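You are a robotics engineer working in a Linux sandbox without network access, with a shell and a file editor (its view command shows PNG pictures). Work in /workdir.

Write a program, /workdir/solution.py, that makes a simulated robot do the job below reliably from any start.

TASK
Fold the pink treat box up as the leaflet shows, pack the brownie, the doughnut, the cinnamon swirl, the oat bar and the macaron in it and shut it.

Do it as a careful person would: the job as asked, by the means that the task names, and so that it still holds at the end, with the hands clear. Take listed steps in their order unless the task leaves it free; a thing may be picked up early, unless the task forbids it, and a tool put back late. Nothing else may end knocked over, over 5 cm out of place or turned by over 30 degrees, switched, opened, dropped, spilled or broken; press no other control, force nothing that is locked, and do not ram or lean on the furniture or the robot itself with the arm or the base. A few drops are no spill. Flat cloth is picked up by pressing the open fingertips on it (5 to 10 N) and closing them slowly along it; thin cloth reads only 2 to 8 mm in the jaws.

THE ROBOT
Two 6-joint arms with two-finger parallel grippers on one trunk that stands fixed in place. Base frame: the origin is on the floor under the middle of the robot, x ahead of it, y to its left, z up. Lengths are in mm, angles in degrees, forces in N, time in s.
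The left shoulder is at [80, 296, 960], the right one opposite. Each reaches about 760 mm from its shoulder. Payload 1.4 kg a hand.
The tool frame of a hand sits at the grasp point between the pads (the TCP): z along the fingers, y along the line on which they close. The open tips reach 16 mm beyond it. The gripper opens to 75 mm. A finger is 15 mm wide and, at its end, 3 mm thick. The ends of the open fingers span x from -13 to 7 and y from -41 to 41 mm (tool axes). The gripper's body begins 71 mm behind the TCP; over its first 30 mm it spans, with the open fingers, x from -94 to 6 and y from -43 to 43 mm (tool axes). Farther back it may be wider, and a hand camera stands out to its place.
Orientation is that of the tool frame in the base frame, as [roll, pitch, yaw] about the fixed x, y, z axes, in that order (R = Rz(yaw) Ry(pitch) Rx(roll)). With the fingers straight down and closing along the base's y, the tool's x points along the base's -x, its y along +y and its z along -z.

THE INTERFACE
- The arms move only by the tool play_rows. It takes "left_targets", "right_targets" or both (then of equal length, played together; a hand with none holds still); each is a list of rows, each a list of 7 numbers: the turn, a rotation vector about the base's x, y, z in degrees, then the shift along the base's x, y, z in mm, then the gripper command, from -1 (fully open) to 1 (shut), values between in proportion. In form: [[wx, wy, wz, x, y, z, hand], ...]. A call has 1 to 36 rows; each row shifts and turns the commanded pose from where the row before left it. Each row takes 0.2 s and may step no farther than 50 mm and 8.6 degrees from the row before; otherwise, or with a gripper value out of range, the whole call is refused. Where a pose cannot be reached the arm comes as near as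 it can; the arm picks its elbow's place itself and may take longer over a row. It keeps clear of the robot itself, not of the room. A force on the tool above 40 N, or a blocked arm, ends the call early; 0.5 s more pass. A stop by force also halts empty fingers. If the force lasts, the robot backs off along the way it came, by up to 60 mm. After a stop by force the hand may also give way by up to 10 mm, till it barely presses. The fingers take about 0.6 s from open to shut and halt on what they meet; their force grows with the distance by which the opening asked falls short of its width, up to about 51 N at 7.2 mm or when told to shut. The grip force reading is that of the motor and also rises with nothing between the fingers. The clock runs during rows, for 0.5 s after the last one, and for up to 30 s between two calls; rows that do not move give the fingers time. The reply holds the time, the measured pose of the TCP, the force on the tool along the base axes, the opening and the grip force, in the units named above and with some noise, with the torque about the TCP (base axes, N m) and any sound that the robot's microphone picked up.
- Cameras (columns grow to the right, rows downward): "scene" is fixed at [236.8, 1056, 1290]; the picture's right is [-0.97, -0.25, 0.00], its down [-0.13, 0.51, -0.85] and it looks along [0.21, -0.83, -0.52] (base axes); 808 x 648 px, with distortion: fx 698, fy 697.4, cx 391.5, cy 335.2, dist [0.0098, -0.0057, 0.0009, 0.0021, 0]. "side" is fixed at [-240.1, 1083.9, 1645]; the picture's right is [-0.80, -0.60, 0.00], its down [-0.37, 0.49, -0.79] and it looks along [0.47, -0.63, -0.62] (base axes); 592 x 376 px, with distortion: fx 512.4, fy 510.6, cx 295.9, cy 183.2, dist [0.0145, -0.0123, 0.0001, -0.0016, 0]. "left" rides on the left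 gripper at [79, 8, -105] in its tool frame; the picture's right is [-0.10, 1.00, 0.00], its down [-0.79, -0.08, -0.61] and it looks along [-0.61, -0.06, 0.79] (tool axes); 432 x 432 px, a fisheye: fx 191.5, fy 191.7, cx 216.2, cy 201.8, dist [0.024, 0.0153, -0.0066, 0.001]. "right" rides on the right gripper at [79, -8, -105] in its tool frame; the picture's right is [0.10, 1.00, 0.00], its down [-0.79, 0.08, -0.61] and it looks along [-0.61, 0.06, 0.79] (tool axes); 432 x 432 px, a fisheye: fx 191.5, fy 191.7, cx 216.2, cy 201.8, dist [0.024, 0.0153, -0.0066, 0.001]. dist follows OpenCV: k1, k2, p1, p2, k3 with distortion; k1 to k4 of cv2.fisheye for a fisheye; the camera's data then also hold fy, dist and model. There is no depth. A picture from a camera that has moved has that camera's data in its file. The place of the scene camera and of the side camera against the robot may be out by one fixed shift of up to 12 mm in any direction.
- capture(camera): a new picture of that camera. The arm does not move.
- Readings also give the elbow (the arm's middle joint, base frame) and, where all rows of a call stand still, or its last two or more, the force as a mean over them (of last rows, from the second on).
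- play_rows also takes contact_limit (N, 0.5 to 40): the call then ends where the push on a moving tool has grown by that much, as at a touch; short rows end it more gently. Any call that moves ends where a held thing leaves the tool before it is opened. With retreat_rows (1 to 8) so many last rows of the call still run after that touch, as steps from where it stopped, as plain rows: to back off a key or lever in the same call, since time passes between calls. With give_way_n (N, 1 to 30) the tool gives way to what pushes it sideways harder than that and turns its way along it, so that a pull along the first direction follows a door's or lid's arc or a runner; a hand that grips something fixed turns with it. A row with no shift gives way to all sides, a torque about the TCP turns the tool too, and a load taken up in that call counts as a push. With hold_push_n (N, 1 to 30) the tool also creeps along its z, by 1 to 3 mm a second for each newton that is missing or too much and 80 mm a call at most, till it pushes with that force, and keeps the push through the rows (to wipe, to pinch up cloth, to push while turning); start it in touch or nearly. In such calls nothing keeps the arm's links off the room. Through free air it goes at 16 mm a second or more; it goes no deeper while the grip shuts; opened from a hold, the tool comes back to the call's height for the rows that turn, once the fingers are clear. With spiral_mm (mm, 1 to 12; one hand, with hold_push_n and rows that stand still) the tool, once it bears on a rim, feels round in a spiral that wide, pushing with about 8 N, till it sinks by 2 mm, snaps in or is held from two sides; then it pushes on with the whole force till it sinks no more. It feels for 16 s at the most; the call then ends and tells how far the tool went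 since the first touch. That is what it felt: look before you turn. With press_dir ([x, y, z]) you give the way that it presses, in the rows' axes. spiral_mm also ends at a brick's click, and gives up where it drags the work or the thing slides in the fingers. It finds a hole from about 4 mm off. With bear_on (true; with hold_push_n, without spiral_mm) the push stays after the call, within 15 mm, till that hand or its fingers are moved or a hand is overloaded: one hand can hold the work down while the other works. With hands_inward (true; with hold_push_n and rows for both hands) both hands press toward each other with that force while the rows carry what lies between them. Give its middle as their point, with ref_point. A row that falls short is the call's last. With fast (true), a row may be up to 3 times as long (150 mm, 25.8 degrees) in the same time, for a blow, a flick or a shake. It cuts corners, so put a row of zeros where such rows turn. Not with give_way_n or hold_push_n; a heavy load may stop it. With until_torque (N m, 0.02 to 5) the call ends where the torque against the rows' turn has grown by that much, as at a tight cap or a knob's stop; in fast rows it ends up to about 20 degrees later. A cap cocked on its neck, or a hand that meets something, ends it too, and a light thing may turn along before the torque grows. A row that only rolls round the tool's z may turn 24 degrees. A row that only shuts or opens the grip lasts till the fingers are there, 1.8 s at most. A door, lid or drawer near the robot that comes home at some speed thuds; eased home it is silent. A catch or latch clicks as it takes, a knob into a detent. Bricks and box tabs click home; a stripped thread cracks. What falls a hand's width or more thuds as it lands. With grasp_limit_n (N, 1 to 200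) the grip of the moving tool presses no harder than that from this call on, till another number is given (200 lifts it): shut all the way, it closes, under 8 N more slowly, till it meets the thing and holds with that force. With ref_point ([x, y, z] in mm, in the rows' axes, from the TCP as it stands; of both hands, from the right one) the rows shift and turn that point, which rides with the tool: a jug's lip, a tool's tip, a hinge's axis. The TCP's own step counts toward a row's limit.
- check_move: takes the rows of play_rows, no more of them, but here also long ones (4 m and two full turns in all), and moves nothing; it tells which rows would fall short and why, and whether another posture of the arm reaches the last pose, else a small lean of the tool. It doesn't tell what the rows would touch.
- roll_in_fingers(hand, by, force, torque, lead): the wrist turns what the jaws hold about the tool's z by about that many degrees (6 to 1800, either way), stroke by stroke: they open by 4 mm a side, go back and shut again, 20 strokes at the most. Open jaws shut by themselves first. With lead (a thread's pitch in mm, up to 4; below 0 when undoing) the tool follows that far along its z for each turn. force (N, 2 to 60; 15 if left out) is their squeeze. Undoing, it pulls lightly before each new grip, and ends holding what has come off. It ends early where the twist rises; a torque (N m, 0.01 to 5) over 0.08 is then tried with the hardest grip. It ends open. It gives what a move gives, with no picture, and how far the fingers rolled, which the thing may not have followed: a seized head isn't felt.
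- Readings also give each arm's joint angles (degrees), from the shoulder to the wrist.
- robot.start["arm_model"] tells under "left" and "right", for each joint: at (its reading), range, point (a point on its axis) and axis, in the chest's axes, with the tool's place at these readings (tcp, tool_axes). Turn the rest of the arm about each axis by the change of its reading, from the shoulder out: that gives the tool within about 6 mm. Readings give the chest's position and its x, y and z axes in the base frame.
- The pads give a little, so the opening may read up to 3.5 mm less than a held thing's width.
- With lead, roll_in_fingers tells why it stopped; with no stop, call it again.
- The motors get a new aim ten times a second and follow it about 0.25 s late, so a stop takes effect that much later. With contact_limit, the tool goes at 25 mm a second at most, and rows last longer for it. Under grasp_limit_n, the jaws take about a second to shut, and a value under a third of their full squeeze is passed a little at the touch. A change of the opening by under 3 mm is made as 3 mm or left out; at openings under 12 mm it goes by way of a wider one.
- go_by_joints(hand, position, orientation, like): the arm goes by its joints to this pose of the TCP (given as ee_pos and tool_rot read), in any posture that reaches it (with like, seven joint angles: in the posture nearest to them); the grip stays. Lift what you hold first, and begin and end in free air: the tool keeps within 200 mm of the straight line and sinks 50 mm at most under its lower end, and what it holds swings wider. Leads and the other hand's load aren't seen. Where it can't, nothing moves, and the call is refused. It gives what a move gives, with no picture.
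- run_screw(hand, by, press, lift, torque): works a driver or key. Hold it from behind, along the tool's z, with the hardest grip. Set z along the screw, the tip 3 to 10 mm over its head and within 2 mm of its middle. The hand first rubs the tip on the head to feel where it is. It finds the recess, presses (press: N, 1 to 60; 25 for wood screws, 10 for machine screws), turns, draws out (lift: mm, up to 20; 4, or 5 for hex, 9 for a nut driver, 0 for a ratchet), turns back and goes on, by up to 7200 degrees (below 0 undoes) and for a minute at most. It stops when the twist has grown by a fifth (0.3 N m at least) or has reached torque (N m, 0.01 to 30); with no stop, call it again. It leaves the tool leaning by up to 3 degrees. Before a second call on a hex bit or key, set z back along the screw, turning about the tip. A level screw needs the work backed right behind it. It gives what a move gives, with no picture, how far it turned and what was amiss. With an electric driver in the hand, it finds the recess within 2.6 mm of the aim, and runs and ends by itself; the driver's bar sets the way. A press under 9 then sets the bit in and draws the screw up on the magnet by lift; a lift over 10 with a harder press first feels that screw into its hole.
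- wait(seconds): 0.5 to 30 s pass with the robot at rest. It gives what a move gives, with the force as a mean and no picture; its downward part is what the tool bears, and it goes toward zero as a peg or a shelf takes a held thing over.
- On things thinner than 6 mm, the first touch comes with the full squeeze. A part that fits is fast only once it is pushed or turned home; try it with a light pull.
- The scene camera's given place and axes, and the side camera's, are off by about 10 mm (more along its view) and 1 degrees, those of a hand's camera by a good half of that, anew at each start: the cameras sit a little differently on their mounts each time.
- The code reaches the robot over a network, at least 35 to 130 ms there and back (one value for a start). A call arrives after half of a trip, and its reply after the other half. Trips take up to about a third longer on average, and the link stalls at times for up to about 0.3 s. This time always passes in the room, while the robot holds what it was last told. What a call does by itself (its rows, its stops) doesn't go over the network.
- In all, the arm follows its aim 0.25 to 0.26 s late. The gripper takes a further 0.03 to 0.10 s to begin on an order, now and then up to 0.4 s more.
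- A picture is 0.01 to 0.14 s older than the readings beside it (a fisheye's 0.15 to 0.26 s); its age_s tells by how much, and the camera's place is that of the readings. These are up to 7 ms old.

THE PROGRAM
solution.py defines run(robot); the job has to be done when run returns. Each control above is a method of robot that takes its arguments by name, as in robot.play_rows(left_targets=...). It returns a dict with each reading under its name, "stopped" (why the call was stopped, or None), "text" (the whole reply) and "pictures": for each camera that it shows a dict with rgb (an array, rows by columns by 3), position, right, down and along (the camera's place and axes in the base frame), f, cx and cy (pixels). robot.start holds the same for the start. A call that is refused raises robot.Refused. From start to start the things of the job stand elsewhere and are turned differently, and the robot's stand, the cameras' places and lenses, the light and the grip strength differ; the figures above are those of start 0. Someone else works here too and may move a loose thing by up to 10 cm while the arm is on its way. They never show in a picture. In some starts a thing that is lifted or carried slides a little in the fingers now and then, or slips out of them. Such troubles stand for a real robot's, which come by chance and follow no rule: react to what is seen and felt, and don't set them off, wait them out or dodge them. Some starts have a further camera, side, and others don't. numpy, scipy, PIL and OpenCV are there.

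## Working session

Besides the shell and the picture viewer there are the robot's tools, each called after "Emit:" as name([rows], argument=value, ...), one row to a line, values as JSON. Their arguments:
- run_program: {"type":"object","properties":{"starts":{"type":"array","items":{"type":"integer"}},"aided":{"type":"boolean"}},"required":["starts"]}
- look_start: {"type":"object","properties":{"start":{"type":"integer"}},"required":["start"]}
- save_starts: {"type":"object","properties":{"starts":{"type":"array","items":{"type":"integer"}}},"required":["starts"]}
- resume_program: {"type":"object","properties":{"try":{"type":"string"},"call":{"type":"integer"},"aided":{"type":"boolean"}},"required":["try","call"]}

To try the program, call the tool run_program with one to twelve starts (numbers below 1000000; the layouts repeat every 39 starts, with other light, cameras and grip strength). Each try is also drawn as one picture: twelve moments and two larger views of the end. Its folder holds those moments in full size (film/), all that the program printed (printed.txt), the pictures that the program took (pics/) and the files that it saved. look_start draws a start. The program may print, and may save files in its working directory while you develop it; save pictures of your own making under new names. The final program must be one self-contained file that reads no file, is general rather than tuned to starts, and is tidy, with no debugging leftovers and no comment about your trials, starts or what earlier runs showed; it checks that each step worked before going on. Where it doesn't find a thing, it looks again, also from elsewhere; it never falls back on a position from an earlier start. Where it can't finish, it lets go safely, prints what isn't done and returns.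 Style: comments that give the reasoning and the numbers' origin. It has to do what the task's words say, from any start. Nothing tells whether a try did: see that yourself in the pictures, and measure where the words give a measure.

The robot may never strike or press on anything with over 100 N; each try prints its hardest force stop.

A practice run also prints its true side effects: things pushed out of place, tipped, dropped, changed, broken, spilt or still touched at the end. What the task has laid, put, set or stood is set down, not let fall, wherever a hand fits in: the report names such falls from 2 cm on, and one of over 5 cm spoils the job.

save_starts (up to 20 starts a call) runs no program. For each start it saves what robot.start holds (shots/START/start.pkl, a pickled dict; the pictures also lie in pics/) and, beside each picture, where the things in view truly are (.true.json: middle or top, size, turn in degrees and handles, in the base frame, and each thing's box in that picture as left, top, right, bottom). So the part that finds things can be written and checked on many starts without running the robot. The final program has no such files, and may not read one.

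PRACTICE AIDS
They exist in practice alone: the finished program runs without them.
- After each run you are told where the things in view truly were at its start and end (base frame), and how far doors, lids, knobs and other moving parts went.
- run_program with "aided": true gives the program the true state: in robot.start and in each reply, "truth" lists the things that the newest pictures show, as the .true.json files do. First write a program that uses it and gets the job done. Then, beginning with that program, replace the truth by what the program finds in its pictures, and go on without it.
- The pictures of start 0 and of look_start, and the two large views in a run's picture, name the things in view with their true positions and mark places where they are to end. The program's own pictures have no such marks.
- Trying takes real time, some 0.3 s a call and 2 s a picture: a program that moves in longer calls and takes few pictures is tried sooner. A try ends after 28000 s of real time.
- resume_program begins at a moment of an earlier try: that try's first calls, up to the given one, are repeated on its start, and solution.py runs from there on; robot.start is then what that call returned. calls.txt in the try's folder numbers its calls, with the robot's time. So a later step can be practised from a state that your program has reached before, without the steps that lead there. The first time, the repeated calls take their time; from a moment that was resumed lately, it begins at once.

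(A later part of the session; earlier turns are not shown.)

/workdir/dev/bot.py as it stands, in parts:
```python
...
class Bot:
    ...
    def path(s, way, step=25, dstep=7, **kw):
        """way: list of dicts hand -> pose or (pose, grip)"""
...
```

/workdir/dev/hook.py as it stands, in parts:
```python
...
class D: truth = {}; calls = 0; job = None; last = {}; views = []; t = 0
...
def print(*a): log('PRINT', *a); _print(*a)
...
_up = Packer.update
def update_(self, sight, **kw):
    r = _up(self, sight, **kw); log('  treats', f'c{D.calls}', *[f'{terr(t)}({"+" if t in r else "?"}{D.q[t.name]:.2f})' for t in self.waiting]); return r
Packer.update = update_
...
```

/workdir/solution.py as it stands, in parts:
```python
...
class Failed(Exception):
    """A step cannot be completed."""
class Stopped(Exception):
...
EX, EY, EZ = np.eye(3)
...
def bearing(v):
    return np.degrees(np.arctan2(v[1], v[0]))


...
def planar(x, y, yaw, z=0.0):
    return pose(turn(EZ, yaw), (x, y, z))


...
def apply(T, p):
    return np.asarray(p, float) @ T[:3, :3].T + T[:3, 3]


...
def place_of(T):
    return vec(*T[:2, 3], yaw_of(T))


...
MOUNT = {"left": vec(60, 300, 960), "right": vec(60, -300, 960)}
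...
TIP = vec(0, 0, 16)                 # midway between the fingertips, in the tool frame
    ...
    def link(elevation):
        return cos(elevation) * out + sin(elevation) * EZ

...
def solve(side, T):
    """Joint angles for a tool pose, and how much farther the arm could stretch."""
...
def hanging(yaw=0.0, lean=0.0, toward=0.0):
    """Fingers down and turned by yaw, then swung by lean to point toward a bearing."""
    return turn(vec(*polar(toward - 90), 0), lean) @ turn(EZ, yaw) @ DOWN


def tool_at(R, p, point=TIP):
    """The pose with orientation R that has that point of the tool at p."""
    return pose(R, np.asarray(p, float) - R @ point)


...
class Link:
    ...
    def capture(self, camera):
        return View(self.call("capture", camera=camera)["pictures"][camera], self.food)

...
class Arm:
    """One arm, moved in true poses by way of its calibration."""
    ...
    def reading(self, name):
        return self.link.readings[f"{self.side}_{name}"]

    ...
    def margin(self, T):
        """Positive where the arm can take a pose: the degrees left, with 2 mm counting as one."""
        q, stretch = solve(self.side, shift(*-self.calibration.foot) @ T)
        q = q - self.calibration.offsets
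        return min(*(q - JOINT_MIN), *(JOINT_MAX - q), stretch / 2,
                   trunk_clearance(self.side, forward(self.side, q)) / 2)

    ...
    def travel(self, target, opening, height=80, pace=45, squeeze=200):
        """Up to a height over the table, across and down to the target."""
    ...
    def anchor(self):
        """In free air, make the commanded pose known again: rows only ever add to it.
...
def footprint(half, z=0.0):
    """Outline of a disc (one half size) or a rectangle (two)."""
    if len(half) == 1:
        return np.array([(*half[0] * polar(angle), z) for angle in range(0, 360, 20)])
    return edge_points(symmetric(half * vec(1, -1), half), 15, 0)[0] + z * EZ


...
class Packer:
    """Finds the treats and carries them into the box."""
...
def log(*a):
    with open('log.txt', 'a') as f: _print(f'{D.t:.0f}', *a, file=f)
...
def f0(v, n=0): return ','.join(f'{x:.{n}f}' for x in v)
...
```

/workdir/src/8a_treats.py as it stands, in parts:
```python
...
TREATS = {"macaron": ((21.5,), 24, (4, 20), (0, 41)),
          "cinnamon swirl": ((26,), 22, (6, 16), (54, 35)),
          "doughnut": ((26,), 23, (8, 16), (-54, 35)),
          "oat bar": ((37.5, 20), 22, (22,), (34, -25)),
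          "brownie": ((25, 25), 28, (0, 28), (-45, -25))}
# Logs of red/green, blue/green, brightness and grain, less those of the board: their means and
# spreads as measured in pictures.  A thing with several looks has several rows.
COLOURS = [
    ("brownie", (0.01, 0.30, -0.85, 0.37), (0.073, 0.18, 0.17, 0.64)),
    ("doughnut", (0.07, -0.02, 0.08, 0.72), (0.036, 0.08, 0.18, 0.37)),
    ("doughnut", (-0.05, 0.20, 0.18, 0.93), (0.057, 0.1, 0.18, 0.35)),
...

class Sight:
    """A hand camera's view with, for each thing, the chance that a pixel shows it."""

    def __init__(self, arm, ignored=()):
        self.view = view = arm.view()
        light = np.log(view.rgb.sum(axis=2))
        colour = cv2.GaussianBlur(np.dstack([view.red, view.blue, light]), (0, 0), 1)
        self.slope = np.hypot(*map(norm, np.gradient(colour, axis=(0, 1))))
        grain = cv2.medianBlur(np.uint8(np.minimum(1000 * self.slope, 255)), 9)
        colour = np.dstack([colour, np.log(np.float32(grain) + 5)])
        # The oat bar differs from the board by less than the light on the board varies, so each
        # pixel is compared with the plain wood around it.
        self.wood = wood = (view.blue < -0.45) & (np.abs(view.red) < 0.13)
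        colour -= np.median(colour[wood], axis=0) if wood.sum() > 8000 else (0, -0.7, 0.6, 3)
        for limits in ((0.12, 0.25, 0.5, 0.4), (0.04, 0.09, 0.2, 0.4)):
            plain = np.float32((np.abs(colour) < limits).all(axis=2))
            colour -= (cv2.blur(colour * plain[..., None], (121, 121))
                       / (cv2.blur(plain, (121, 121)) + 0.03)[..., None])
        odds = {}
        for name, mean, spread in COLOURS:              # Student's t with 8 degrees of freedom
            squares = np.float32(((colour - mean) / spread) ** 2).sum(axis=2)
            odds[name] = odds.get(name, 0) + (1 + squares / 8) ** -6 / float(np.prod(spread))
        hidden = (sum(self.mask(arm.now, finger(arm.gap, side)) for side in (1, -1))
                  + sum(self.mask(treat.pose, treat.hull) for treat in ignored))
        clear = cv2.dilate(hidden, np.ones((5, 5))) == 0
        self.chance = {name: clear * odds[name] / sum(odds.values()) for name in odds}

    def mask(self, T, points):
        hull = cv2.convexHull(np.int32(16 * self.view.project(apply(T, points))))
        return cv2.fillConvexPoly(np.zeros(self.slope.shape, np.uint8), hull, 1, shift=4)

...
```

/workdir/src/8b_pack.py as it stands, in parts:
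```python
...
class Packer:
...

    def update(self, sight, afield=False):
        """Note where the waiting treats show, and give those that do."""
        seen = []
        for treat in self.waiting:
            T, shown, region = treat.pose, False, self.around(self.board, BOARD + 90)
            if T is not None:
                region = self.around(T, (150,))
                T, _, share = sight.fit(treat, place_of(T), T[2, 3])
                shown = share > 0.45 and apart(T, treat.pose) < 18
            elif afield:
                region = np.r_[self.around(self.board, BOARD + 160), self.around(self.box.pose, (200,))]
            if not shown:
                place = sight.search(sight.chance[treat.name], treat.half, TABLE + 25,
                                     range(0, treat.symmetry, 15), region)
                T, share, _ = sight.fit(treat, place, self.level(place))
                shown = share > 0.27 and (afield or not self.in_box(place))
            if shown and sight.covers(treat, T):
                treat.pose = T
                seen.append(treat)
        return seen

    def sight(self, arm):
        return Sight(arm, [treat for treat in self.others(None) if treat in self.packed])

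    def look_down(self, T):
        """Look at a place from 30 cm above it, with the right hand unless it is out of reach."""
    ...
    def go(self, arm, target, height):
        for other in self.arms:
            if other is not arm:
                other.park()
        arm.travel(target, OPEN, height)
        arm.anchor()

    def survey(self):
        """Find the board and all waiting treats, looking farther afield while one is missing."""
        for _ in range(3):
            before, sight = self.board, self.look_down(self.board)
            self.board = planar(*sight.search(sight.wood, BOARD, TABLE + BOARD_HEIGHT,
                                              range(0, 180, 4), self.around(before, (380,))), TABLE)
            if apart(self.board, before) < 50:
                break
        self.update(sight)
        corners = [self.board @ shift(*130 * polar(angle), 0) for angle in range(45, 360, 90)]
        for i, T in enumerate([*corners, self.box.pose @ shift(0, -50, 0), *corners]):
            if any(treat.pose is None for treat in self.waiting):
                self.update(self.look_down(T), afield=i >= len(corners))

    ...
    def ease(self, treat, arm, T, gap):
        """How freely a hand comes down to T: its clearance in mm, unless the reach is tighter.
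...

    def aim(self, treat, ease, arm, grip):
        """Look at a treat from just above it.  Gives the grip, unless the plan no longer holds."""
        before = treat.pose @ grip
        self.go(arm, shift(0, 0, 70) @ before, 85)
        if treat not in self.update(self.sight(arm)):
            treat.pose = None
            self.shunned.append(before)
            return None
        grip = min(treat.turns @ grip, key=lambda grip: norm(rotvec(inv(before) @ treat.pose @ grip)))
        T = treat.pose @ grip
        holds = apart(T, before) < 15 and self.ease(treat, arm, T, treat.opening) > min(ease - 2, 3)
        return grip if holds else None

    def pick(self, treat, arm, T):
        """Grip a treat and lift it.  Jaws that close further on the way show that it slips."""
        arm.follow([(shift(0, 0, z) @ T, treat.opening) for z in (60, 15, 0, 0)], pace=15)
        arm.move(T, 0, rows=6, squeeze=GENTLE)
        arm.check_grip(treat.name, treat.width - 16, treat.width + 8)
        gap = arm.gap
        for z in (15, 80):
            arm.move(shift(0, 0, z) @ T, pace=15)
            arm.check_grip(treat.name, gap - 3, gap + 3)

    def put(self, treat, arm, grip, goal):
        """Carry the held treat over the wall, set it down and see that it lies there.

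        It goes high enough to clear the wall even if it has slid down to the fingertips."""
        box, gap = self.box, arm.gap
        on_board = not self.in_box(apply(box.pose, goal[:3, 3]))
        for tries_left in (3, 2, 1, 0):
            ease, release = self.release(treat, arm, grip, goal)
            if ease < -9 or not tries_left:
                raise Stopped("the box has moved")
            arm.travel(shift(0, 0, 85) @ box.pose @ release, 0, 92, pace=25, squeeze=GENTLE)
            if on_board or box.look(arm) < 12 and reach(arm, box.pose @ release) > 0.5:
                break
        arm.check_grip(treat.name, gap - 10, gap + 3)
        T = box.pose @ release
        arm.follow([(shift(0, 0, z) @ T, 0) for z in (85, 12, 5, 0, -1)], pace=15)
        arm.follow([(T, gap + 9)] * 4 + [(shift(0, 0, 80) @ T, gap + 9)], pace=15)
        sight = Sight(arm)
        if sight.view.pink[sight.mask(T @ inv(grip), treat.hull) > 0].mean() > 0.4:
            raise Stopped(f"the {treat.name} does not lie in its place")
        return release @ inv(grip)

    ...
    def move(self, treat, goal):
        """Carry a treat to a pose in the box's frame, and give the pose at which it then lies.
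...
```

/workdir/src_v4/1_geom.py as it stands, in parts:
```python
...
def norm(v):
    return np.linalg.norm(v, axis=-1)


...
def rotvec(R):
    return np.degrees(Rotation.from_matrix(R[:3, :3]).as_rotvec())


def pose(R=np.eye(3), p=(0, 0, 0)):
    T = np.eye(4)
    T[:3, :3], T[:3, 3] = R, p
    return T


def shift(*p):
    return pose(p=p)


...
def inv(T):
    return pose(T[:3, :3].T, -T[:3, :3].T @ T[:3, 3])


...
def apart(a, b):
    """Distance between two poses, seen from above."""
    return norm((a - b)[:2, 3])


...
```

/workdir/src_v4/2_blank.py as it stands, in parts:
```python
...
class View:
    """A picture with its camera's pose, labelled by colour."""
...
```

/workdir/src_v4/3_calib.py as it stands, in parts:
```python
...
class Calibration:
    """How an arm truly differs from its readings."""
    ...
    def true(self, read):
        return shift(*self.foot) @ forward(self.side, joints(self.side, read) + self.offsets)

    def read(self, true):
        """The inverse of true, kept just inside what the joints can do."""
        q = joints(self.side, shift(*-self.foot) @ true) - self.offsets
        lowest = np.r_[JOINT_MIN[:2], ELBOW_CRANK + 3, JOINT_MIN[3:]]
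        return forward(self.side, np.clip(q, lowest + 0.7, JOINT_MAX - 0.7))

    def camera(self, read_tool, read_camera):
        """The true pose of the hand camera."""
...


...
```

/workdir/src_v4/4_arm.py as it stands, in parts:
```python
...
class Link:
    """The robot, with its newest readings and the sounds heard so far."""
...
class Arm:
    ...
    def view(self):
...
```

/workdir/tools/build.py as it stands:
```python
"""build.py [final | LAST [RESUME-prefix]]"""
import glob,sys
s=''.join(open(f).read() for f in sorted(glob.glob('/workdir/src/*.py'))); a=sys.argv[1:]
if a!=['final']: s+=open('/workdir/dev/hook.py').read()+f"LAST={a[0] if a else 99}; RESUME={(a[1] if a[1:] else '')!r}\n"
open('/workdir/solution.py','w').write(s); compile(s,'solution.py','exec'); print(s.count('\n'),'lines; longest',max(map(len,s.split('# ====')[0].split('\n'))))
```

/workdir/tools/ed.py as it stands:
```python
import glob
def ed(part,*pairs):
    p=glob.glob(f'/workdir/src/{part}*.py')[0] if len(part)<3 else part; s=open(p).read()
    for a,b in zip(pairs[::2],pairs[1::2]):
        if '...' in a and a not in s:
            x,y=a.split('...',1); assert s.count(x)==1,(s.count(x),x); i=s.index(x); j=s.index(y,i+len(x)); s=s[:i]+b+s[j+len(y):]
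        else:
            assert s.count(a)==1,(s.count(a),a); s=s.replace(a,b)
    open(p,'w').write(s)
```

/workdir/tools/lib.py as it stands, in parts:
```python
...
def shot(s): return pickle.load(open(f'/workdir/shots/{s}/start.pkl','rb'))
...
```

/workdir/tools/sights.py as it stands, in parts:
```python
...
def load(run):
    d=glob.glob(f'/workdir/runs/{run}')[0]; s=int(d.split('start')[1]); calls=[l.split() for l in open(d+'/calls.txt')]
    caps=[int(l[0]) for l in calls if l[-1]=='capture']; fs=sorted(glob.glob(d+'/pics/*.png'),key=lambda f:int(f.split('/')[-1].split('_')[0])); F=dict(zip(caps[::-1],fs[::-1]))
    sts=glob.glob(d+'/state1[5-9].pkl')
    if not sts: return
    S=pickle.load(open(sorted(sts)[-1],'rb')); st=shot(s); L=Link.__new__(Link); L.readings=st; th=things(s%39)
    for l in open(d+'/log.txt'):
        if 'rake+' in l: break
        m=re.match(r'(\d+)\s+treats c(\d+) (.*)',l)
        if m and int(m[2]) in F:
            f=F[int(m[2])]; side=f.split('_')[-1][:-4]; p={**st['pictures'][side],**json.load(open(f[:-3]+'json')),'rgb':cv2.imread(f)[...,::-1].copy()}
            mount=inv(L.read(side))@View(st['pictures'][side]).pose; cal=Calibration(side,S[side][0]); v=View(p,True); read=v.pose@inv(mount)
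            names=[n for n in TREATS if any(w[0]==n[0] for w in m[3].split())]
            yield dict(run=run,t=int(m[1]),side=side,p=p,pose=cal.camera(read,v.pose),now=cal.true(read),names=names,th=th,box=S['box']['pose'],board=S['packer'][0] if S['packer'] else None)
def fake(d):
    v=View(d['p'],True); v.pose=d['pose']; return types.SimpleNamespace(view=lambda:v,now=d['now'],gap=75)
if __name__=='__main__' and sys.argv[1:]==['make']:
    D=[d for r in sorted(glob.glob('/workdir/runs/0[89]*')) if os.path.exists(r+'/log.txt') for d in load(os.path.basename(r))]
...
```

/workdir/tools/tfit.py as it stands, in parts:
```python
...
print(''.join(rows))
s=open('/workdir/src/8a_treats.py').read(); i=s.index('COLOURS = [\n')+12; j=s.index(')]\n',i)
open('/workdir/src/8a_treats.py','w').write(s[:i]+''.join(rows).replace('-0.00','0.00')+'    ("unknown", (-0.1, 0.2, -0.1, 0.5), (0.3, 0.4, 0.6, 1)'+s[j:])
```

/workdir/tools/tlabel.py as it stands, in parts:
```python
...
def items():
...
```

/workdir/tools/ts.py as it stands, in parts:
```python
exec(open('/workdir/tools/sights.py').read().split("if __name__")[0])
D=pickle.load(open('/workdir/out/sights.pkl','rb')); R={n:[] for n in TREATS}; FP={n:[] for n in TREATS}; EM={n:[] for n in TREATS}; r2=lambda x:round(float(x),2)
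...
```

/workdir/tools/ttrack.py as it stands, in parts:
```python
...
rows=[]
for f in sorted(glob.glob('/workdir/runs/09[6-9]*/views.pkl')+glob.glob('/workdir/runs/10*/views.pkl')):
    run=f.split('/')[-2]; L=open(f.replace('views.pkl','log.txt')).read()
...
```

View /workdir/out/a.png

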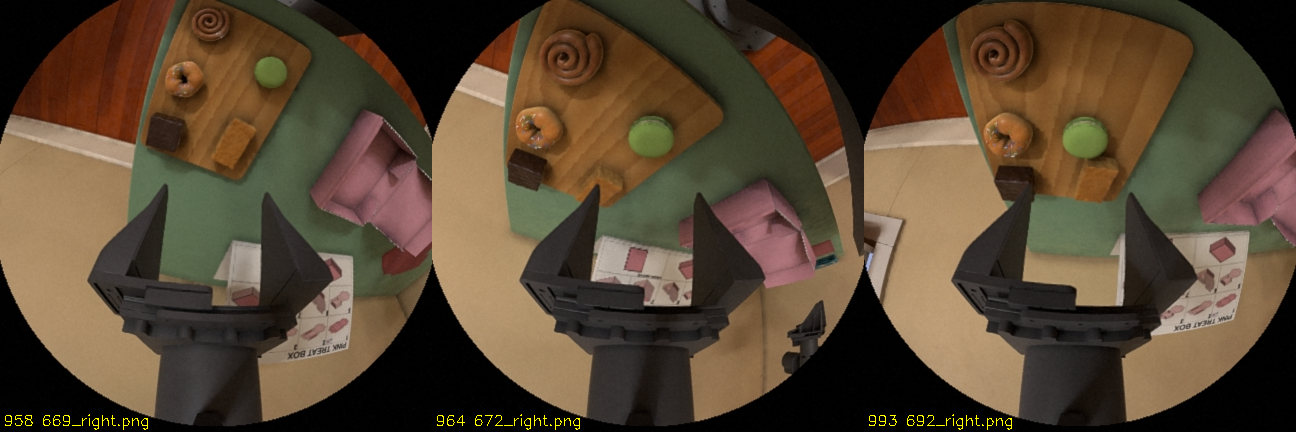

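```bash
cd /workdir && cat > tools/tput.py <<'E'
exec(open('/workdir/tools/sights.py').read().split("if __name__")[0])
src=open('/workdir/src/8a_treats.py').read(); exec(src[src.index('class Sight'):].replace('        odds = {}\n','        odds = {}; self.colour = colour\n'))
P={n:[] for n in TREATS}; E_=[]; r2=lambda x:round(float(x),2)
for d in sorted(glob.glob('/workdir/runs/09[6-9]*')+glob.glob('/workdir/runs/10*')):
    if not glob.glob(d+'/state1[6-9].pkl'): continue
    s=int(d.split('start')[1]); calls=[l.split() for l in open(d+'/calls.txt')]
    caps=[int(l[0]) for l in calls if l[-1]=='capture']; fs=sorted(glob.glob(d+'/pics/*.png'),key=lambda f:int(f.split('/')[-1].split('_')[0])); F=dict(zip(caps[::-1],fs[::-1]))
    st=shot(s%39); L=Link.__new__(Link); L.readings=st
    for k in range(16,21):
        if not os.path.exists(d+f'/state{k}.pkl'): continue
        S=pickle.load(open(d+f'/state{k}.pkl','rb')); f=F.get(S['calls']-1)
        if not f: continue
        side=f.split('_')[-1][:-4]; p={**st['pictures'][side],**json.load(open(f[:-3]+'json')),'rgb':cv2.imread(f)[...,::-1].copy()}
        mount=inv(L.read(side))@View(st['pictures'][side]).pose; cal=Calibration(side,S[side][0]); v=View(p,True); read=v.pose@inv(mount)
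        G=Sight(fake(dict(p=p,pose=cal.camera(read,v.pose),now=cal.true(read))))
        t=S['packer'][2][-1]; m=G.mask(t['pose'],t['hull'])>0
        P[t['name']].append((r2(G.chance['card'][m].mean()),r2(G.chance[t['name']][m].mean()),r2(G.view.pink[m].mean()),d[-11:],side[0]))
        if t['name']=='brownie': print(d[-11:],side[0],G.wood.sum(),np.round(np.median(G.colour[m],axis=0),2).tolist(),P['brownie'][-1][:3])
        for w in S['packer'][1]:
            T=S['box']['pose']@shift(*w['slot'],3); m=G.mask(T,w['hull'])>0
            if apart(T,t['pose'])<85 and m.any(): E_.append((r2(G.chance['card'][m].mean()),r2(G.view.pink[m].mean())))
for n in P: print(n,len(P[n]),sorted(P[n])[::-1][:4])
print(np.percentile(E_,[0,5,10,25,50],axis=0).round(2).tolist())
E
python3 tools/tput.py
```

```text
096_start14 r 13955 [0.03999999910593033, 0.44999998807907104, -0.9900000095367432, 0.6899999976158142] (0.11, 0.79, 0.04)
096_start17 l 7153 [0.14000000059604645, 0.5400000214576721, -0.5600000023841858, 1.2899999618530273] (0.83, 0.07, 0.58)
096_start35 r 11430 [0.03999999910593033, 0.3700000047683716, -1.100000023841858, 0.41999998688697815] (0.1, 0.72, 0.08)
/096_start4 r 11703 [0.05999999865889549, 0.3700000047683716, -1.1100000143051147, 0.4000000059604645] (0.06, 0.8, 0.04)
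098_start15 r 10231 [0.05999999865889549, 0.3499999940395355, -1.2200000286102295, 0.25] (0.09, 0.73, 0.04)
099_start17 r 8356 [0.05000000074505806, 0.3700000047683716, -0.7699999809265137, -0.5299999713897705] (0.18, 0.65, 0.1)
100_start47 r 6281 [0.019999999552965164, 0.46000000834465027, -1.0199999809265137, 0.6100000143051147] (0.1, 0.82, 0.05)
100_start66 r 6607 [0.09000000357627869, 0.4099999964237213, -1.159999966621399, 1.1799999475479126] (0.13, 0.72, 0.03)
101_start41 r 5568 [0.05000000074505806, 0.41999998688697815, -1.1100000143051147, 0.9700000286102295] (0.09, 0.77, 0.05)
101_start44 r 5596 [0.019999999552965164, 0.3799999952316284, -0.9599999785423279, 0.6100000143051147] (0.37, 0.55, 0.34)
101_start47 r 7162 [0.029999999329447746, 0.4399999976158142, -1.059999942779541, 0.6600000262260437] (0.1, 0.79, 0.04)
101_start51 r 5222 [0.07000000029802322, 0.4399999976158142, -1.059999942779541, 0.9100000262260437] (0.1, 0.69, 0.04)
101_start64 r 4534 [0.05999999865889549, 0.41999998688697815, -1.100000023841858, 0.699999988079071] (0.08, 0.84, 0.02)
101_start76 l 13997 [-0.17000000178813934, 0.5199999809265137, -0.6800000071525574, 0.11999999731779099] (0.03, 0.4, 0.32)
macaron 16 [(0.08, 0.78, 0.1, '101_start76', 'l'), (0.03, 0.81, 0.05, '101_start51', 'r'), (0.02, 0.79, 0.05, '101_start44', 'r'), (0.01, 0.85, 0.03, '100_start66', 'r')]
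cinnamon swirl 13 [(0.33, 0.2, 0.16, '098_start15', 'l'), (0.32, 0.26, 0.23, '096_start35', 'l'), (0.31, 0.26, 0.18, '101_start76', 'l'), (0.3, 0.4, 0.19, '101_start47', 'l')]
doughnut 15 [(0.18, 0.28, 0.18, '096_start17', 'r'), (0.16, 0.27, 0.15, '101_start47', 'r'), (0.15, 0.29, 0.14, '100_start47', 'r'), (0.12, 0.14, 0.1, '101_start64', 'r')]
oat bar 14 [(0.08, 0.38, 0.02, '100_start66', 'r'), (0.07, 0.09, 0.01, '096_start14', 'r'), (0.05, 0.57, 0.02, '101_start51', 'r'), (0.04, 0.32, 0.0, '099_start17', 'r')]
brownie 14 [(0.83, 0.07, 0.58, '096_start17', 'l'), (0.37, 0.55, 0.34, '101_start44', 'r'), (0.18, 0.65, 0.1, '099_start17', 'r'), (0.13, 0.72, 0.03, '100_start66', 'r')]
[[0.33, 0.46], [0.64, 0.65], [0.66, 0.7], [0.87, 0.77], [0.95, 0.85]]
```

```bash
cd /workdir && cat > /tmp/a.py <<'E'
exec(open('/workdir/tools/tput.py').read().split("P={n")[0])
st=shot(0)
for f,(x0,y0,x1,y1) in (('101_start64/pics/800_left',(193,120,241,168)),('101_start44/pics/792_left',(182,114,231,158))):
    f='/workdir/runs/'+f; p={**st['pictures']['left'],**json.load(open(f+'.json')),'rgb':cv2.imread(f+'.png')[...,::-1].copy()}
    v=View(p,True); L=Link.__new__(Link); L.readings=st; mount=inv(L.read('left'))@View(st['pictures']['left']).pose
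    G=Sight(fake(dict(p=p,pose=v.pose,now=v.pose@inv(mount)))); c=G.colour[y0:y1,x0:x1].reshape(-1,4).astype(float)
    print(G.wood.sum(),np.median(c,0).round(2).tolist(),c.std(0).round(3).tolist(),{k:round(float(a[y0:y1,x0:x1].mean()),2) for k,a in G.chance.items()})
E
python3 /tmp/a.py; python3 tools/ts.py | cut -c1-330; cat > /tmp/e.py <<'E'
exec(open('/workdir/tools/ed.py').read())
ed('8a','''    ("doughnut", (0.07,''','''    ("brownie", (-0.14, 0.53, -0.65, 0.10), (0.055, 0.08, 0.15, 0.6)),
    ("doughnut", (0.07,''')
E
python3 /tmp/e.py; python3 /tmp/a.py;  python3 tools/ts.py | grep -A1 ^brownie| cut -c1-330
```

```text
9939 [-0.12, 0.52, -0.73, -0.38] [0.084, 0.044, 0.158, 0.296] {'brownie': 0.67, 'doughnut': 0.0, 'cinnamon swirl': 0.0, 'oat bar': 0.0, 'macaron': 0.0, 'board': 0.0, 'table': 0.0, 'card': 0.03, 'robot': 0.13, 'unknown': 0.17}
31063 [-0.21, 0.61, -0.59, -0.19] [0.105, 0.211, 0.218, 0.786] {'brownie': 0.21, 'doughnut': 0.0, 'cinnamon swirl': 0.0, 'oat bar': 0.0, 'macaron': 0.0, 'board': 0.0, 'table': 0.0, 'card': 0.01, 'robot': 0.58, 'unknown': 0.19}
macaron 32 med 0.825 [(0.0, 0.0, 60, 'c', 27, 0), (0.67, 0.67, 33, 'H', 6, 0), (0.69, 0.69, 23, 'H', 10, 0)] off [(0.0, 0.0, 60, 'c', 27, 0)] 
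    FP [(0.0, 110), (0.0, 103), (0.0, 90)] empty [(0.0, 112), (0.0, 98), (0.0, 76)]
cinnamon swirl 33 med 0.69 [(0.13, 0.01, 31, 'H', 3, 0), (0.58, 0.35, 105, 'c', 2, 0), (0.59, 0.38, 106, 'c', 19, 0)] off [] 
    FP [(0.41, 31), (0.0, 117), (0.0, 110)] empty [(0.16, 100), (0.16, 71), (0.16, 69)]
doughnut 45 med 0.75 [(0.7, 0.55, 3, 'c', 0, 0), (0.71, 0.55, 0, 'H', 2, 0), (0.71, 0.61, 117, 'H', 10, 0)] off [] 
    FP [(0.29, 90), (0.22, 10), (0.17, 31)] empty [(0.03, 100), (0.03, 96), (0.03, 67)]
oat bar 51 med 0.8 [(0.55, 0.27, 0, 'H', 4, 0), (0.55, 0.32, 4, 'H', 3, 0), (0.72, 0.58, 67, 'H', 3, 6)] off [(0.86, 0.68, 16, 'H', 47, 0), (0.85, 0.65, 19, 'H', 47, -1), (0.77, 0.67, 103, 'H', 21, 0)] 
    FP [(0.0, 117), (0.0, 110), (0.0, 100)] empty [(0.15, 14), (0.15, 13), (0.13, 83)]
brownie 46 med 0.76 [(0.63, 0.63, 103, 'H', 18, 0), (0.65, 0.65, 6, 'c', 2, 1), (0.68, 0.68, 16, 'H', 7, -1)] off [(0.81, 0.81, 14, 'c', 54, 3)] 
    FP [(0.21, 115), (0.18, 98), (0.18, 71)] empty []
[(0.86, 0.66, 5, 'c', 1, 0), (0.84, 0.7, 12, 'c', 4, 0), (0.85, 0.71, 35, 'c', 0, 0), (0.74, 0.59, 41, 'c', 2, 0), (0.8, 0.66, 47, 'c', 4, 0), (0.82, 0.09, 66, 'c', 11, -1), (0.84, 0.06, 68, 'c', 10, 0), (0.83, 0.06, 70, 'c', 10, -1), (0.84, 0.06, 72, 'c', 9, -1), (0.8, 0.7, 76, 'c', 3, 0), (0.74, 0.57, 82, 'c', 2, 0), (0.79, 0.
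9939 [-0.12, 0.52, -0.73, -0.38] [0.084, 0.044, 0.158, 0.296] {'brownie': 0.95, 'doughnut': 0.0, 'cinnamon swirl': 0.0, 'oat bar': 0.0, 'macaron': 0.0, 'board': 0.0, 'table': 0.0, 'card': 0.01, 'robot': 0.03, 'unknown': 0.01}
31063 [-0.21, 0.61, -0.59, -0.19] [0.105, 0.211, 0.218, 0.786] {'brownie': 0.74, 'doughnut': 0.0, 'cinnamon swirl': 0.0, 'oat bar': 0.0, 'macaron': 0.0, 'board': 0.0, 'table': 0.0, 'card': 0.0, 'robot': 0.2, 'unknown': 0.05}
brownie 46 med 0.81 [(0.66, 0.66, 6, 'c', 2, 1), (0.66, 0.66, 103, 'H', 18, 0), (0.7, 0.7, 78, 'H', 6, 6)] off [(0.81, 0.81, 14, 'c', 54, 3)] 
    FP [(0.23, 115), (0.19, 98), (0.19, 71)] empty []
```

```bash
cd /workdir && cat > /tmp/e.py <<'E'
exec(open('/workdir/tools/ed.py').read())
ed('8b','''    def aim(self, treat, ease, arm, grip):...        return grip if holds else None
''','''    def aim(self, treat, ease, arm, grip):
        """Bring the hand over a treat, and give the grip unless the plan no longer holds.

        The treat may be moved meanwhile, so the last look is from just over the treats' tops."""
        T = treat.pose @ grip
        self.go(arm, shift(0, 0, 70) @ T, 85)
        for z, treats in ((70, self.waiting), (32, [treat])):
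            arm.move(shift(0, 0, z) @ T, pace=15)
            if treat not in self.update(self.sight(arm), treats):
                treat.pose = None
                self.shunned.append(T)
                return None
            grip = min(treat.turns @ grip, key=lambda grip: norm(rotvec(inv(T) @ treat.pose @ grip)))
            before, T = T, treat.pose @ grip
            if apart(T, before) > 15 or self.ease(treat, arm, T, treat.opening) < min(ease - 3, 1):
                return None
        return grip
''','for z in (60, 15, 0, 0)], pace=15)','for z in (32, 32, 15, 0, 0)], pace=15)',
'''    def update(self, sight, afield=False):
        """Note where the waiting treats show, and give those that do."""
        seen = []
        for treat in self.waiting:''','''    def update(self, sight, treats, afield=False):
        """Note where treats show, and give those that do."""
        seen = []
        for treat in treats:''',
'self.update(sight)\n','self.update(sight, self.waiting)\n','self.update(self.look_down(T), afield','self.update(self.look_down(T), self.waiting, afield',
'if sight.view.pink[sight.mask(T @ inv(grip), treat.hull) > 0].mean() > 0.4:','if sight.chance["card"][sight.mask(T @ inv(grip), treat.hull) > 0].mean() > 0.55:')
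s=open('/workdir/dev/hook.py').read()
s=s.replace("def update_(self, sight, **kw):\n    r = _up(self, sight, **kw)","def update_(self, sight, treats, **kw):\n    r = _up(self, sight, treats, **kw)").replace("{D.q[t.name]:.2f})' for t in self.waiting]","{D.q[t.name]:.2f})' for t in treats]")
open('/workdir/dev/hook.py','w').write(s)
E
python3 /tmp/e.py && python3 tools/build.py 99 101 && python3 tools/names.py
```

```text
2129 lines; longest 104
```

Emit:
resume_program(try="101_start41", call=696, aided=true)

```text
start 41: the program ran to its end; ended at 1269 s after 89 calls; force stops 0; side effects: none; picture: runs/102_start41/film.png
truly, at the start (base frame, mm): pink treat box middle [512.0, 190.0, 741.0], turned 34.0 degrees; brownie middle [436.0, -80.0, 766.0], turned -85.0 degrees; pink treat box inside top [511.0, 192.0, 743.0], turned 34.0 degrees; doughnut middle [521.0, -79.0, 763.0], turned -89.0 degrees; cinnamon swirl middle [606.0, -77.0, 763.0], turned -49.0 degrees; oat bar middle [461.0, -183.0, 763.0], turned -2.0 degrees; macaron middle [581.0, -181.0, 764.0], turned -89.0 degrees; pink treat box left back ear middle [351.0, 208.0, 741.0], turned to 0.0 degrees (shut 90.0, open 0.0); pink treat box left side middle [410.0, 121.0, 741.0], turned to 0.0 degrees (shut 90.0, open 0.0); pink treat box back wall middle [453.0, 278.0, 741.0], turned to -0.0 degrees (shut 90.0, open 0.0); pink treat box left lid wing middle [301.0, 301.0, 741.0], turned to 0.0 degrees (shut 90.0, open 0.0); pink treat box lid middle [396.0, 361.0, 741.0], turned to -0.0 degrees (shut 90.0, open 0.0); pink treat box left front ear middle [469.0, 34.0, 741.0], turned to -0.0 degrees (shut 90.0, open 0.0); pink treat box front wall middle [571.0, 103.0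, 741.0], turned to -0.0 degrees (shut 90.0, open 0.0); pink treat box right back ear middle [555.0, 346.0, 741.0], turned to 0.0 degrees (shut 90.0, open 0.0); pink treat box wall top middle [588.0, 78.0, 741.0], turned to -0.0 degrees (shut 90.0, open 0.0)
truly, at the end (base frame, mm): pink treat box middle [418.0, 89.0, 741.0], turned -2.0 degrees; brownie middle [372.0, 70.0, 757.0], turned -2.0 degrees; pink treat box inside top [418.0, 90.0, 743.0], turned -2.0 degrees; doughnut middle [369.0, 130.0, 754.0], turned -90.0 degrees; cinnamon swirl middle [464.0, 131.0, 754.0], turned -109.0 degrees; oat bar middle [453.0, 67.0, 754.0], turned -2.0 degrees; macaron middle [416.0, 134.0, 755.0], turned -18.0 degrees; pink treat box left back ear middle [353.0, 167.0, 768.0], turned to 89.5 degrees (shut 90.0, open 0.0); pink treat box back wall middle [421.0, 169.0, 768.0], turned to 87.9 degrees (shut 90.0, open 0.0); serving board middle [479.0, -151.0, 746.0], turned -89.0 degrees; pink treat box right back ear middle [488.0, 162.0, 768.0], turned to 89.5 degrees (shut 90.0, open 0.0); pink treat box left lid wing middle [327.0, 96.0, 773.0], turned to 93.7 degrees (shut 90.0, open 0.0); pink treat box lid middle [418.0, 96.0, 794.0], turned to 92.8 degrees (shut 90.0, open 0.0); pink treat box left side middle [321.0, 93.0, 768.0], turned to 89.4 degrees (shut 90.0, open 0.0); pink treat box right lid wing middle [509.0, 89.0, 773.0], turned to 91.6 degrees (shut 90.0, open 0.0)
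truly, parts that move: pink treat box left back ear turns from 90 (shut) to 0 (open) degrees: 0 at the start, -0.5 to 153 on the way, 89.5 at the end; pink treat box left side turns from 90 (shut) to 0 (open) degrees: 0 at the start, 0 to 134.6 on the way, 89.4 at the end; pink treat box back wall turns from 90 (shut) to 0 (open) degrees: -0 at the start, -0.8 to 90.5 on the way, 87.9 at the end; pink treat box left lid wing turns from 90 (shut) to 0 (open) degrees: 0 at the start, 0 to 159.1 on the way, 93.7 at the end; pink treat box lid turns from 90 (shut) to 0 (open) degrees: -0 at the start, -0.7 to 92.8 on the way, 92.8 at the end; pink treat box left front ear turns from 90 (shut) to 0 (open) degrees: -0 at the start, -0.4 to 152.9 on the way, 89.6 at the end; pink treat box front wall turns from 90 (shut) to 0 (open) degrees: -0 at the start, -0.1 to 90.7 on the way, 89.5 at the end; pink treat box right back ear turns from 90 (shut) to 0 (open) degrees: 0 at the start, -0.8 to 154.4 on the way, 89.5 at the end
```

```bash
cd /workdir; tools/lg 102_start41 19 | grep -v "pick+[0-9]*[389] " | cut -c1-150; tools/lg 102_start41
```

```text
## 102_start41
1096 == 19 pack treat 5 of 5 (call 697)
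1110 m r rake+14 p167,-196,75 e0,0,-2 F-2,-1,0 g21.4/0 | 410,107,0
1114 treats c703 c-3,-4,0(+0.61)
1120 m r aim+7 p106,-220,85 e-1,1,-2 F2,1,0 g75.0/0 | 410,107,0
1121 treats c707 c-5,-6,0(+0.59)
1122 m r aim+7 p105,-222,51 e-1,2,2 F1,2,1 g75.0/0 | 410,107,0
1123 treats c710 c-8,-6,0(+0.55)
1125 m r pick+2 p103,-222,20 e-0,1,3 F-1,-1,1 g75.0/0 | 410,107,0
1129 m r pick+4 p103,-223,19 e-0,-0,2 F-1,-0,0 g51.9/4 | 410,107,0
1130 m r pick+7 p103,-224,30 e-0,-0,-2 F1,0,-1 g51.9/4 | 410,107,0
1132 m r pick+7 p103,-223,95 e-0,0,-3 F-2,-0,-2 g51.9/4 | 410,107,0
1137 m r put+13 p-14,-206,101 e-1,1,-1 F1,1,-0 g51.9/4 | 410,107,0
1139 m r put+15 p-14,-206,18 e-1,1,2 F-1,0,0 g51.9/4 | 410,107,0
1142 m r put+16 p-13,-207,96 e0,-0,-1 F-0,-1,-0 g60.9/0 | 410,107,0
1147 treats c726 c-7,-8,0(+0.64)
1158 m l aim+7 p-12,-210,88 e0,-2,1 F-0,0,1 g75.0/0 | 410,107,0
1159 treats c731 c-7,-10,0(+0.45)
1160 m l aim+7 p-13,-211,51 e-0,0,2 F1,-0,0 g75.0/0 | 410,107,0
1161 treats c734 c-6,-12,0(+0.42)
1163 m l pick+2 p-11,-214,20 e0,-0,2 F-1,1,2 g75.0/0 | 410,107,0
1168 m l pick+4 p-12,-215,19 e-0,-1,2 F-2,2,1 g51.7/4 | 410,107,0
1168 m l pick+7 p-13,-213,28 e-2,0,-4 F1,-2,-1 g51.7/4 | 410,107,0
1171 m l pick+7 p-11,-216,97 e1,-2,0 F-3,4,-1 g51.7/4 | 410,107,0
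1177 look l put+11 #0 d1 n82 a0.99 z1.1 err -3.6,-3.6,0.5
1178 m l put+13 p54,38,91 e-1,0,-2 F2,-1,-0 g51.7/4 | 410,107,0
1180 m l put+15 p51,40,10 e-3,2,2 F-6,2,5 g51.7/3 | 413,107,0
1183 m l put+16 p54,39,87 e1,0,-1 F-1,0,-1 g60.5/0 | 418,109,-1 RBE=85
1184 DONE pack treat 5 of 5 RS=89 LS=89 RBE=85 LBE=87 RFE=90 LFE=90 FW=90 WT=88 IW=92 BW=26 RW=92 LW=94 FL=45 406,103,1 m(-4,45,15/-16) c(43,44,14/-10
## 102_start41
1269 FINISHED
1269 DONE shut the lid RS=89 LS=89 RBE=90 LBE=90 RFE=90 LFE=90 FW=90 WT=88 IW=92 BW=88 LID=93 RW=92 LW=94 FL=87 411,84,-3 m(-4,45,15/-16) c(45,44,14/-107) d(-50,39,14/-88) o(36,-21,14/0) b(-45,-21,17/0)
```

```bash
cd /workdir && cat tools/build.py; cat >> solution.py <<'E'

def rake(self, treat):
    arm, out = self.arms[0], bearing(treat.pose[:3, 3] - MOUNT["right"])
    frame = planar(*treat.pose[:2, 3], out, treat.pose[2, 3])
    far = apply(inv(frame) @ treat.pose, footprint(treat.half))[:, 0].max()
    def behind(lean, pull, z):
        return frame @ tool_at(hanging(0, lean), (far + 12 + lean / 3 - pull, 0, z), TIP + 7 * EX)
    lean = max(range(0, 61, 5), key=lambda lean: min(3, arm.margin(behind(lean, 0, 9))))
    log('lean', lean, treat.pose[:3,3], place_of(self.board))
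    self.go(arm, behind(lean, 0, 50), 85)
    for spot in ((0, 50), (0, 9), (20,9),(40,9),(60,9),(95, 9), (85, 60)):
        arm.move(behind(lean, *spot), 22, pace=8); arm.view(); arm.link.capture('scene')
        log(spot, apply(arm.now, TIP+7*EX), D.truth['serving board']['centre'], D.truth[treat.name]['centre'])
    raise Failed('x')
Packer.rake = rake
E
```

```text
"""build.py [final | LAST [RESUME-prefix]]"""
import glob,sys
s=''.join(open(f).read() for f in sorted(glob.glob('/workdir/src/*.py'))); a=sys.argv[1:]
if a!=['final']: s+=open('/workdir/dev/hook.py').read()+f"LAST={a[0] if a else 99}; RESUME={(a[1] if a[1:] else '')!r}\n"
open('/workdir/solution.py','w').write(s); compile(s,'solution.py','exec'); print(s.count('\n'),'lines; longest',max(map(len,s.split('# ====')[0].split('\n'))))
```

Emit:
resume_program(try="101_start41", call=696, aided=true)

```text
start 41: the program ran to its end; ended at 1122 s after 31 calls; force stops 0; side effects: none; picture: runs/103_start41/film.png
truly, at the start (base frame, mm): pink treat box middle [512.0, 190.0, 741.0], turned 34.0 degrees; brownie middle [436.0, -80.0, 766.0], turned -85.0 degrees; pink treat box inside top [511.0, 192.0, 743.0], turned 34.0 degrees; doughnut middle [521.0, -79.0, 763.0], turned -89.0 degrees; cinnamon swirl middle [606.0, -77.0, 763.0], turned -49.0 degrees; oat bar middle [461.0, -183.0, 763.0], turned -2.0 degrees; macaron middle [581.0, -181.0, 764.0], turned -89.0 degrees; pink treat box left back ear middle [351.0, 208.0, 741.0], turned to 0.0 degrees (shut 90.0, open 0.0); pink treat box left side middle [410.0, 121.0, 741.0], turned to 0.0 degrees (shut 90.0, open 0.0); pink treat box back wall middle [453.0, 278.0, 741.0], turned to -0.0 degrees (shut 90.0,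 open 0.0); pink treat box left lid wing middle [301.0, 301.0, 741.0], turned to 0.0 degrees (shut 90.0, open 0.0); pink treat box lid middle [396.0, 361.0, 741.0], turned to -0.0 degrees (shut 90.0, open 0.0); pink treat box left front ear middle [469.0, 34.0, 741.0], turned to -0.0 degrees (shut 90.0, open 0.0); pink treat box front wall middle [571.0, 103.0, 741.0], turned to -0.0 degrees (shut 90.0, open 0.0); pink treat box right back ear middle [555.0, 346.0, 741.0], turned to 0.0 degrees (shut 90.0, open 0.0); pink treat box wall top middle [588.0, 78.0, 741.0], turned to -0.0 degrees (shut 90.0, open 0.0)
truly, at the end (base frame, mm): pink treat box middle [410.0, 107.0, 741.0], turned 0.0 degrees; brownie middle [367.0, 86.0, 757.0], turned 1.0 degrees; pink treat box inside top [410.0, 108.0, 743.0], turned 0.0 degrees; doughnut middle [360.0, 146.0, 754.0], turned -88.0 degrees; cinnamon swirl middle [547.0, -102.0, 763.0], turned -47.0 degrees; oat bar middle [447.0, 87.0, 754.0], turned 1.0 degrees; macaron middle [410.0, 152.0, 755.0], turned -15.0 degrees; serving board middle [520.0, -134.0, 746.0], turned -89.0 degrees; pink treat box lid flap middle [409.0, 374.0, 850.0], turned to 45.1 degrees (shut 90.0, open 0.0); pink treat box right front ear middle [478.0, 31.0, 768.0], turned to 89.6 degrees (shut 90.0, open 0.0); pink treat box wall top middle [411.0, 31.0, 795.0], turned to 87.7 degrees (shut 90.0, open 0.0); pink treat box front wall middle [411.0, 27.0, 768.0], turned to 89.5 degrees (shut 90.0, open 0.0); pink treat box left lid wing middle [319.0, 294.0, 817.0], turned to 93.9 degrees (shut 90.0, open 0.0); pink treat box inner wall middle [411.0, 35.0, 769.0], turned to 91.5 degrees (shut 90.0, open 0.0); pink treat box right side middle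 [507.0, 107.0, 768.0], turned to 89.6 degrees (shut 90.0, open 0.0); pink treat box lid middle [409.0, 300.0, 797.0], turned to -0.6 degrees (shut 90.0, open 0.0)
truly, parts that move: pink treat box left back ear turns from 90 (shut) to 0 (open) degrees: 0 at the start, 0 to 87.3 on the way, 87.3 at the end; pink treat box left side turns from 90 (shut) to 0 (open) degrees: 0 at the start, 0 to 89.2 on the way, 89.2 at the end; pink treat box back wall turns from 90 (shut) to 0 (open) degrees: -0 at the start, -0 to -0 on the way, -0 at the end; pink treat box left lid wing turns from 90 (shut) to 0 (open) degrees: 0 at the start, 0 to 93.9 on the way, 93.9 at the end; pink treat box lid turns from 90 (shut) to 0 (open) degrees: -0 at the start, -0.6 to -0 on the way, -0.6 at the end; pink treat box left front ear turns from 90 (shut) to 0 (open) degrees: -0 at the start, -0 to 89.6 on the way, 89.6 at the end; pink treat box front wall turns from 90 (shut) to 0 (open) degrees: -0 at the start, -0 to 89.5 on the way, 89.5 at the end; pink treat box right back ear turns from 90 (shut) to 0 (open) degrees: 0 at the start, 0 to 0 on the way, 0 at the end
FAIL x
```

```bash
cd /workdir; cut -c1-150 runs/103_start41/log.txt; ls runs/103_start41/pics/*.png | tail -14 | xargs -n1 basename | tr '\n' ' '
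```

```text
1096 == 19 pack treat 5 of 5 (call 697)
1096 lean 40 [600. -82. 752.] [ 508. -140.   88.]
1103   t r go+4 p243,-166,63 e-3,-2,-4 F-1,-1,0 g75.0/0 | 410,107,0 RS=90 LS=89 RBE=88 LBE=87 RFE=90 LFE=90 FW=90 WT=88 IW=92 BW=26 RW=92 LW=94 FL=45
1105   m r rake+10 p243,-166,62 e-3,-2,-5 F3,2,0 g21.4/0 | 410,107,0
1106 (0, 50) [646. -64. 800.] [520.0, -134.0, 746.0] [606.0, -77.0, 763.0]
1108   m r rake+10 p259,-160,40 e13,4,15 F-4,-2,4 g21.6/1 | 410,107,0
1109 (0, 9) [650. -64. 766.] [520.0, -134.0, 746.0] [602.0, -80.0, 763.0]
1110   m r rake+10 p247,-164,50 e19,8,24 F-5,-3,10 g21.6/0 | 410,107,0
1111 (20, 9) [630. -70. 763.] [520.0, -134.0, 746.0] [589.0, -85.0, 763.0]
1113   m r rake+10 p209,-179,24 e-0,0,-1 F4,2,-1 g21.4/0 | 410,107,0
1114 (40, 9) [610. -78. 760.] [520.0, -134.0, 746.0] [587.0, -86.0, 763.0]
1115   m r rake+10 p193,-186,27 e3,1,2 F3,1,-0 g21.4/0 | 410,107,0
1116 (60, 9) [594. -84. 763.] [520.0, -134.0, 746.0] [575.0, -91.0, 763.0]
1118   m r rake+10 p165,-197,30 e7,3,4 F3,2,0 g21.4/0 | 410,107,0
1119 (95, 9) [566. -96. 765.] [520.0, -134.0, 746.0] [550.0, -101.0, 763.0]
1121   m r rake+10 p167,-196,75 e0,-0,-2 F3,1,0 g21.4/0 | 410,107,0
1122 (85, 60) [569. -95. 810.] [520.0, -134.0, 746.0] [547.0, -102.0, 763.0]
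1122 PRINT FAIL x
761_right.png 762_scene.png 765_right.png 766_scene.png 769_right.png 770_scene.png 773_right.png 774_scene.png 777_right.png 778_scene.png 781_right.png 782_scene.png 785_right.png 786_scene.png 
```

```bash
cd /workdir && python3 tools/build.py 99 101; cat >> solution.py <<'E'

def rake(self, treat):
    arm, out = self.arms[0], bearing(treat.pose[:3, 3] - MOUNT["right"]) - 15
    frame = planar(*MOUNT['right'][:2], out, 752)
    Arm.follow = _fol
    log('offsets', arm.calibration.offsets.round(1).tolist(), arm.calibration.foot)
    for lean in (40, 15):
      for left in (4, 8, 12, 16, 24, 40):
        def at(r, z): return frame @ tool_at(hanging(0, lean), (r, 0, z), TIP + 7 * EX)
        r = max(r for r in range(400, 720) if solve('right', shift(*-arm.calibration.foot) @ at(r, 60))[1] > left)
        arm.travel(at(r-20, 80), 22, 80); arm.anchor(); out_ = []
        for spot in ((r-10, 70), (r, 60), (r-20, 60), (r-40, 60), (r-60, 60)):
            arm.move(at(*spot), 22, pace=8); e = apply(arm.now - at(*spot), TIP); q = arm.reading('joint angles')
            out_.append(f'{f0(e)} q2={q[3]:.0f}')
        log(lean, left, r, 'read stretch %.0f' % solve('right', arm.calibration.read(at(r, 60)))[1], out_)
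    raise Failed('x')
Packer.rake = rake
E
```

```text
2129 lines; longest 104
```

Emit:
resume_program(try="101_start41", call=696, aided=true)

```text
start 41: the program ran to its end; ended at 1193 s after 76 calls; force stops 0; side effects: none; picture: runs/104_start41/film.png
truly, at the start (base frame, mm): pink treat box middle [512.0, 190.0, 741.0], turned 34.0 degrees; brownie middle [436.0, -80.0, 766.0], turned -85.0 degrees; pink treat box inside top [511.0, 192.0, 743.0], turned 34.0 degrees; doughnut middle [521.0, -79.0, 763.0], turned -89.0 degrees; cinnamon swirl middle [606.0, -77.0, 763.0], turned -49.0 degrees; oat bar middle [461.0, -183.0, 763.0], turned -2.0 degrees; macaron middle [581.0, -181.0, 764.0], turned -89.0 degrees; pink treat box left back ear middle [351.0, 208.0, 741.0], turned to 0.0 degrees (shut 90.0, open 0.0); pink treat box left side middle [410.0, 121.0, 741.0], turned to 0.0 degrees (shut 90.0, open 0.0); pink treat box back wall middle [453.0, 278.0, 741.0], turned to -0.0 degrees (shut 90.0, open 0.0); pink treat box left lid wing middle [301.0, 301.0, 741.0], turned to 0.0 degrees (shut 90.0, open 0.0); pink treat box lid middle [396.0, 361.0, 741.0], turned to -0.0 degrees (shut 90.0, open 0.0); pink treat box left front ear middle [469.0, 34.0, 741.0], turned to -0.0 degrees (shut 90.0, open 0.0); pink treat box front wall middle [571.0, 103.0, 741.0], turned to -0.0 degrees (shut 90.0, open 0.0); pink treat box right back ear middle [555.0, 346.0, 741.0], turned to 0.0 degrees (shut 90.0, open 0.0); pink treat box wall top middle [588.0, 78.0, 741.0], turned to -0.0 degrees (shut 90.0, open 0.0)
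truly, at the end (base frame, mm): pink treat box middle [410.0, 107.0, 741.0], turned 0.0 degrees; brownie middle [367.0, 86.0, 757.0], turned 1.0 degrees; pink treat box inside top [410.0, 108.0, 743.0], turned 0.0 degrees; doughnut middle [360.0, 146.0, 754.0], turned -88.0 degrees; cinnamon swirl middle [606.0, -77.0, 763.0], turned -49.0 degrees; oat bar middle [447.0, 87.0, 754.0], turned 1.0 degrees; macaron middle [410.0, 152.0, 755.0], turned -15.0 degrees; serving board middle [520.0, -134.0, 746.0], turned -89.0 degrees; pink treat box lid flap middle [409.0, 374.0, 850.0], turned to 45.1 degrees (shut 90.0, open 0.0); pink treat box left lid wing middle [319.0, 294.0, 817.0], turned to 93.9 degrees (shut 90.0, open 0.0); pink treat box lid middle [409.0, 300.0, 797.0], turned to -0.6 degrees (shut 90.0, open 0.0); pink treat box right lid wing middle [501.0, 295.0, 817.0], turned to 91.8 degrees (shut 90.0, open 0.0); pink treat box right front ear middle [478.0, 31.0, 768.0], turned to 89.6 degrees (shut 90.0, open 0.0); pink treat box wall top middle [411.0, 31.0, 795.0], turned to 87.7 degrees (shut 90.0, open 0.0); pink treat box front wall middle [411.0, 27.0, 768.0], turned to 89.5 degrees (shut 90.0, open 0.0); pink treat box inner wall middle [411.0, 35.0, 769.0], turned to 91.5 degrees (shut 90.0, open 0.0)
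truly, parts that move: pink treat box left back ear turns from 90 (shut) to 0 (open) degrees: 0 at the start, 0 to 87.3 on the way, 87.3 at the end; pink treat box left side turns from 90 (shut) to 0 (open) degrees: 0 at the start, 0 to 89.2 on the way, 89.2 at the end; pink treat box back wall turns from 90 (shut) to 0 (open) degrees: -0 at the start, -0 to 26.2 on the way, 26.2 at the end; pink treat box left lid wing turns from 90 (shut) to 0 (open) degrees: 0 at the start, 0 to 93.9 on the way, 93.9 at the end; pink treat box lid turns from 90 (shut) to 0 (open) degrees: -0 at the start, -0.6 to -0 on the way, -0.6 at the end; pink treat box left front ear turns from 90 (shut) to 0 (open) degrees: -0 at the start, -0 to 89.6 on the way, 89.6 at the end; pink treat box front wall turns from 90 (shut) to 0 (open) degrees: -0 at the start, -0 to 89.5 on the way, 89.5 at the end; pink treat box right back ear turns from 90 (shut) to 0 (open) degrees: 0 at the start, 0 to 88.1 on the way, 88.1 at the end
FAIL x
```

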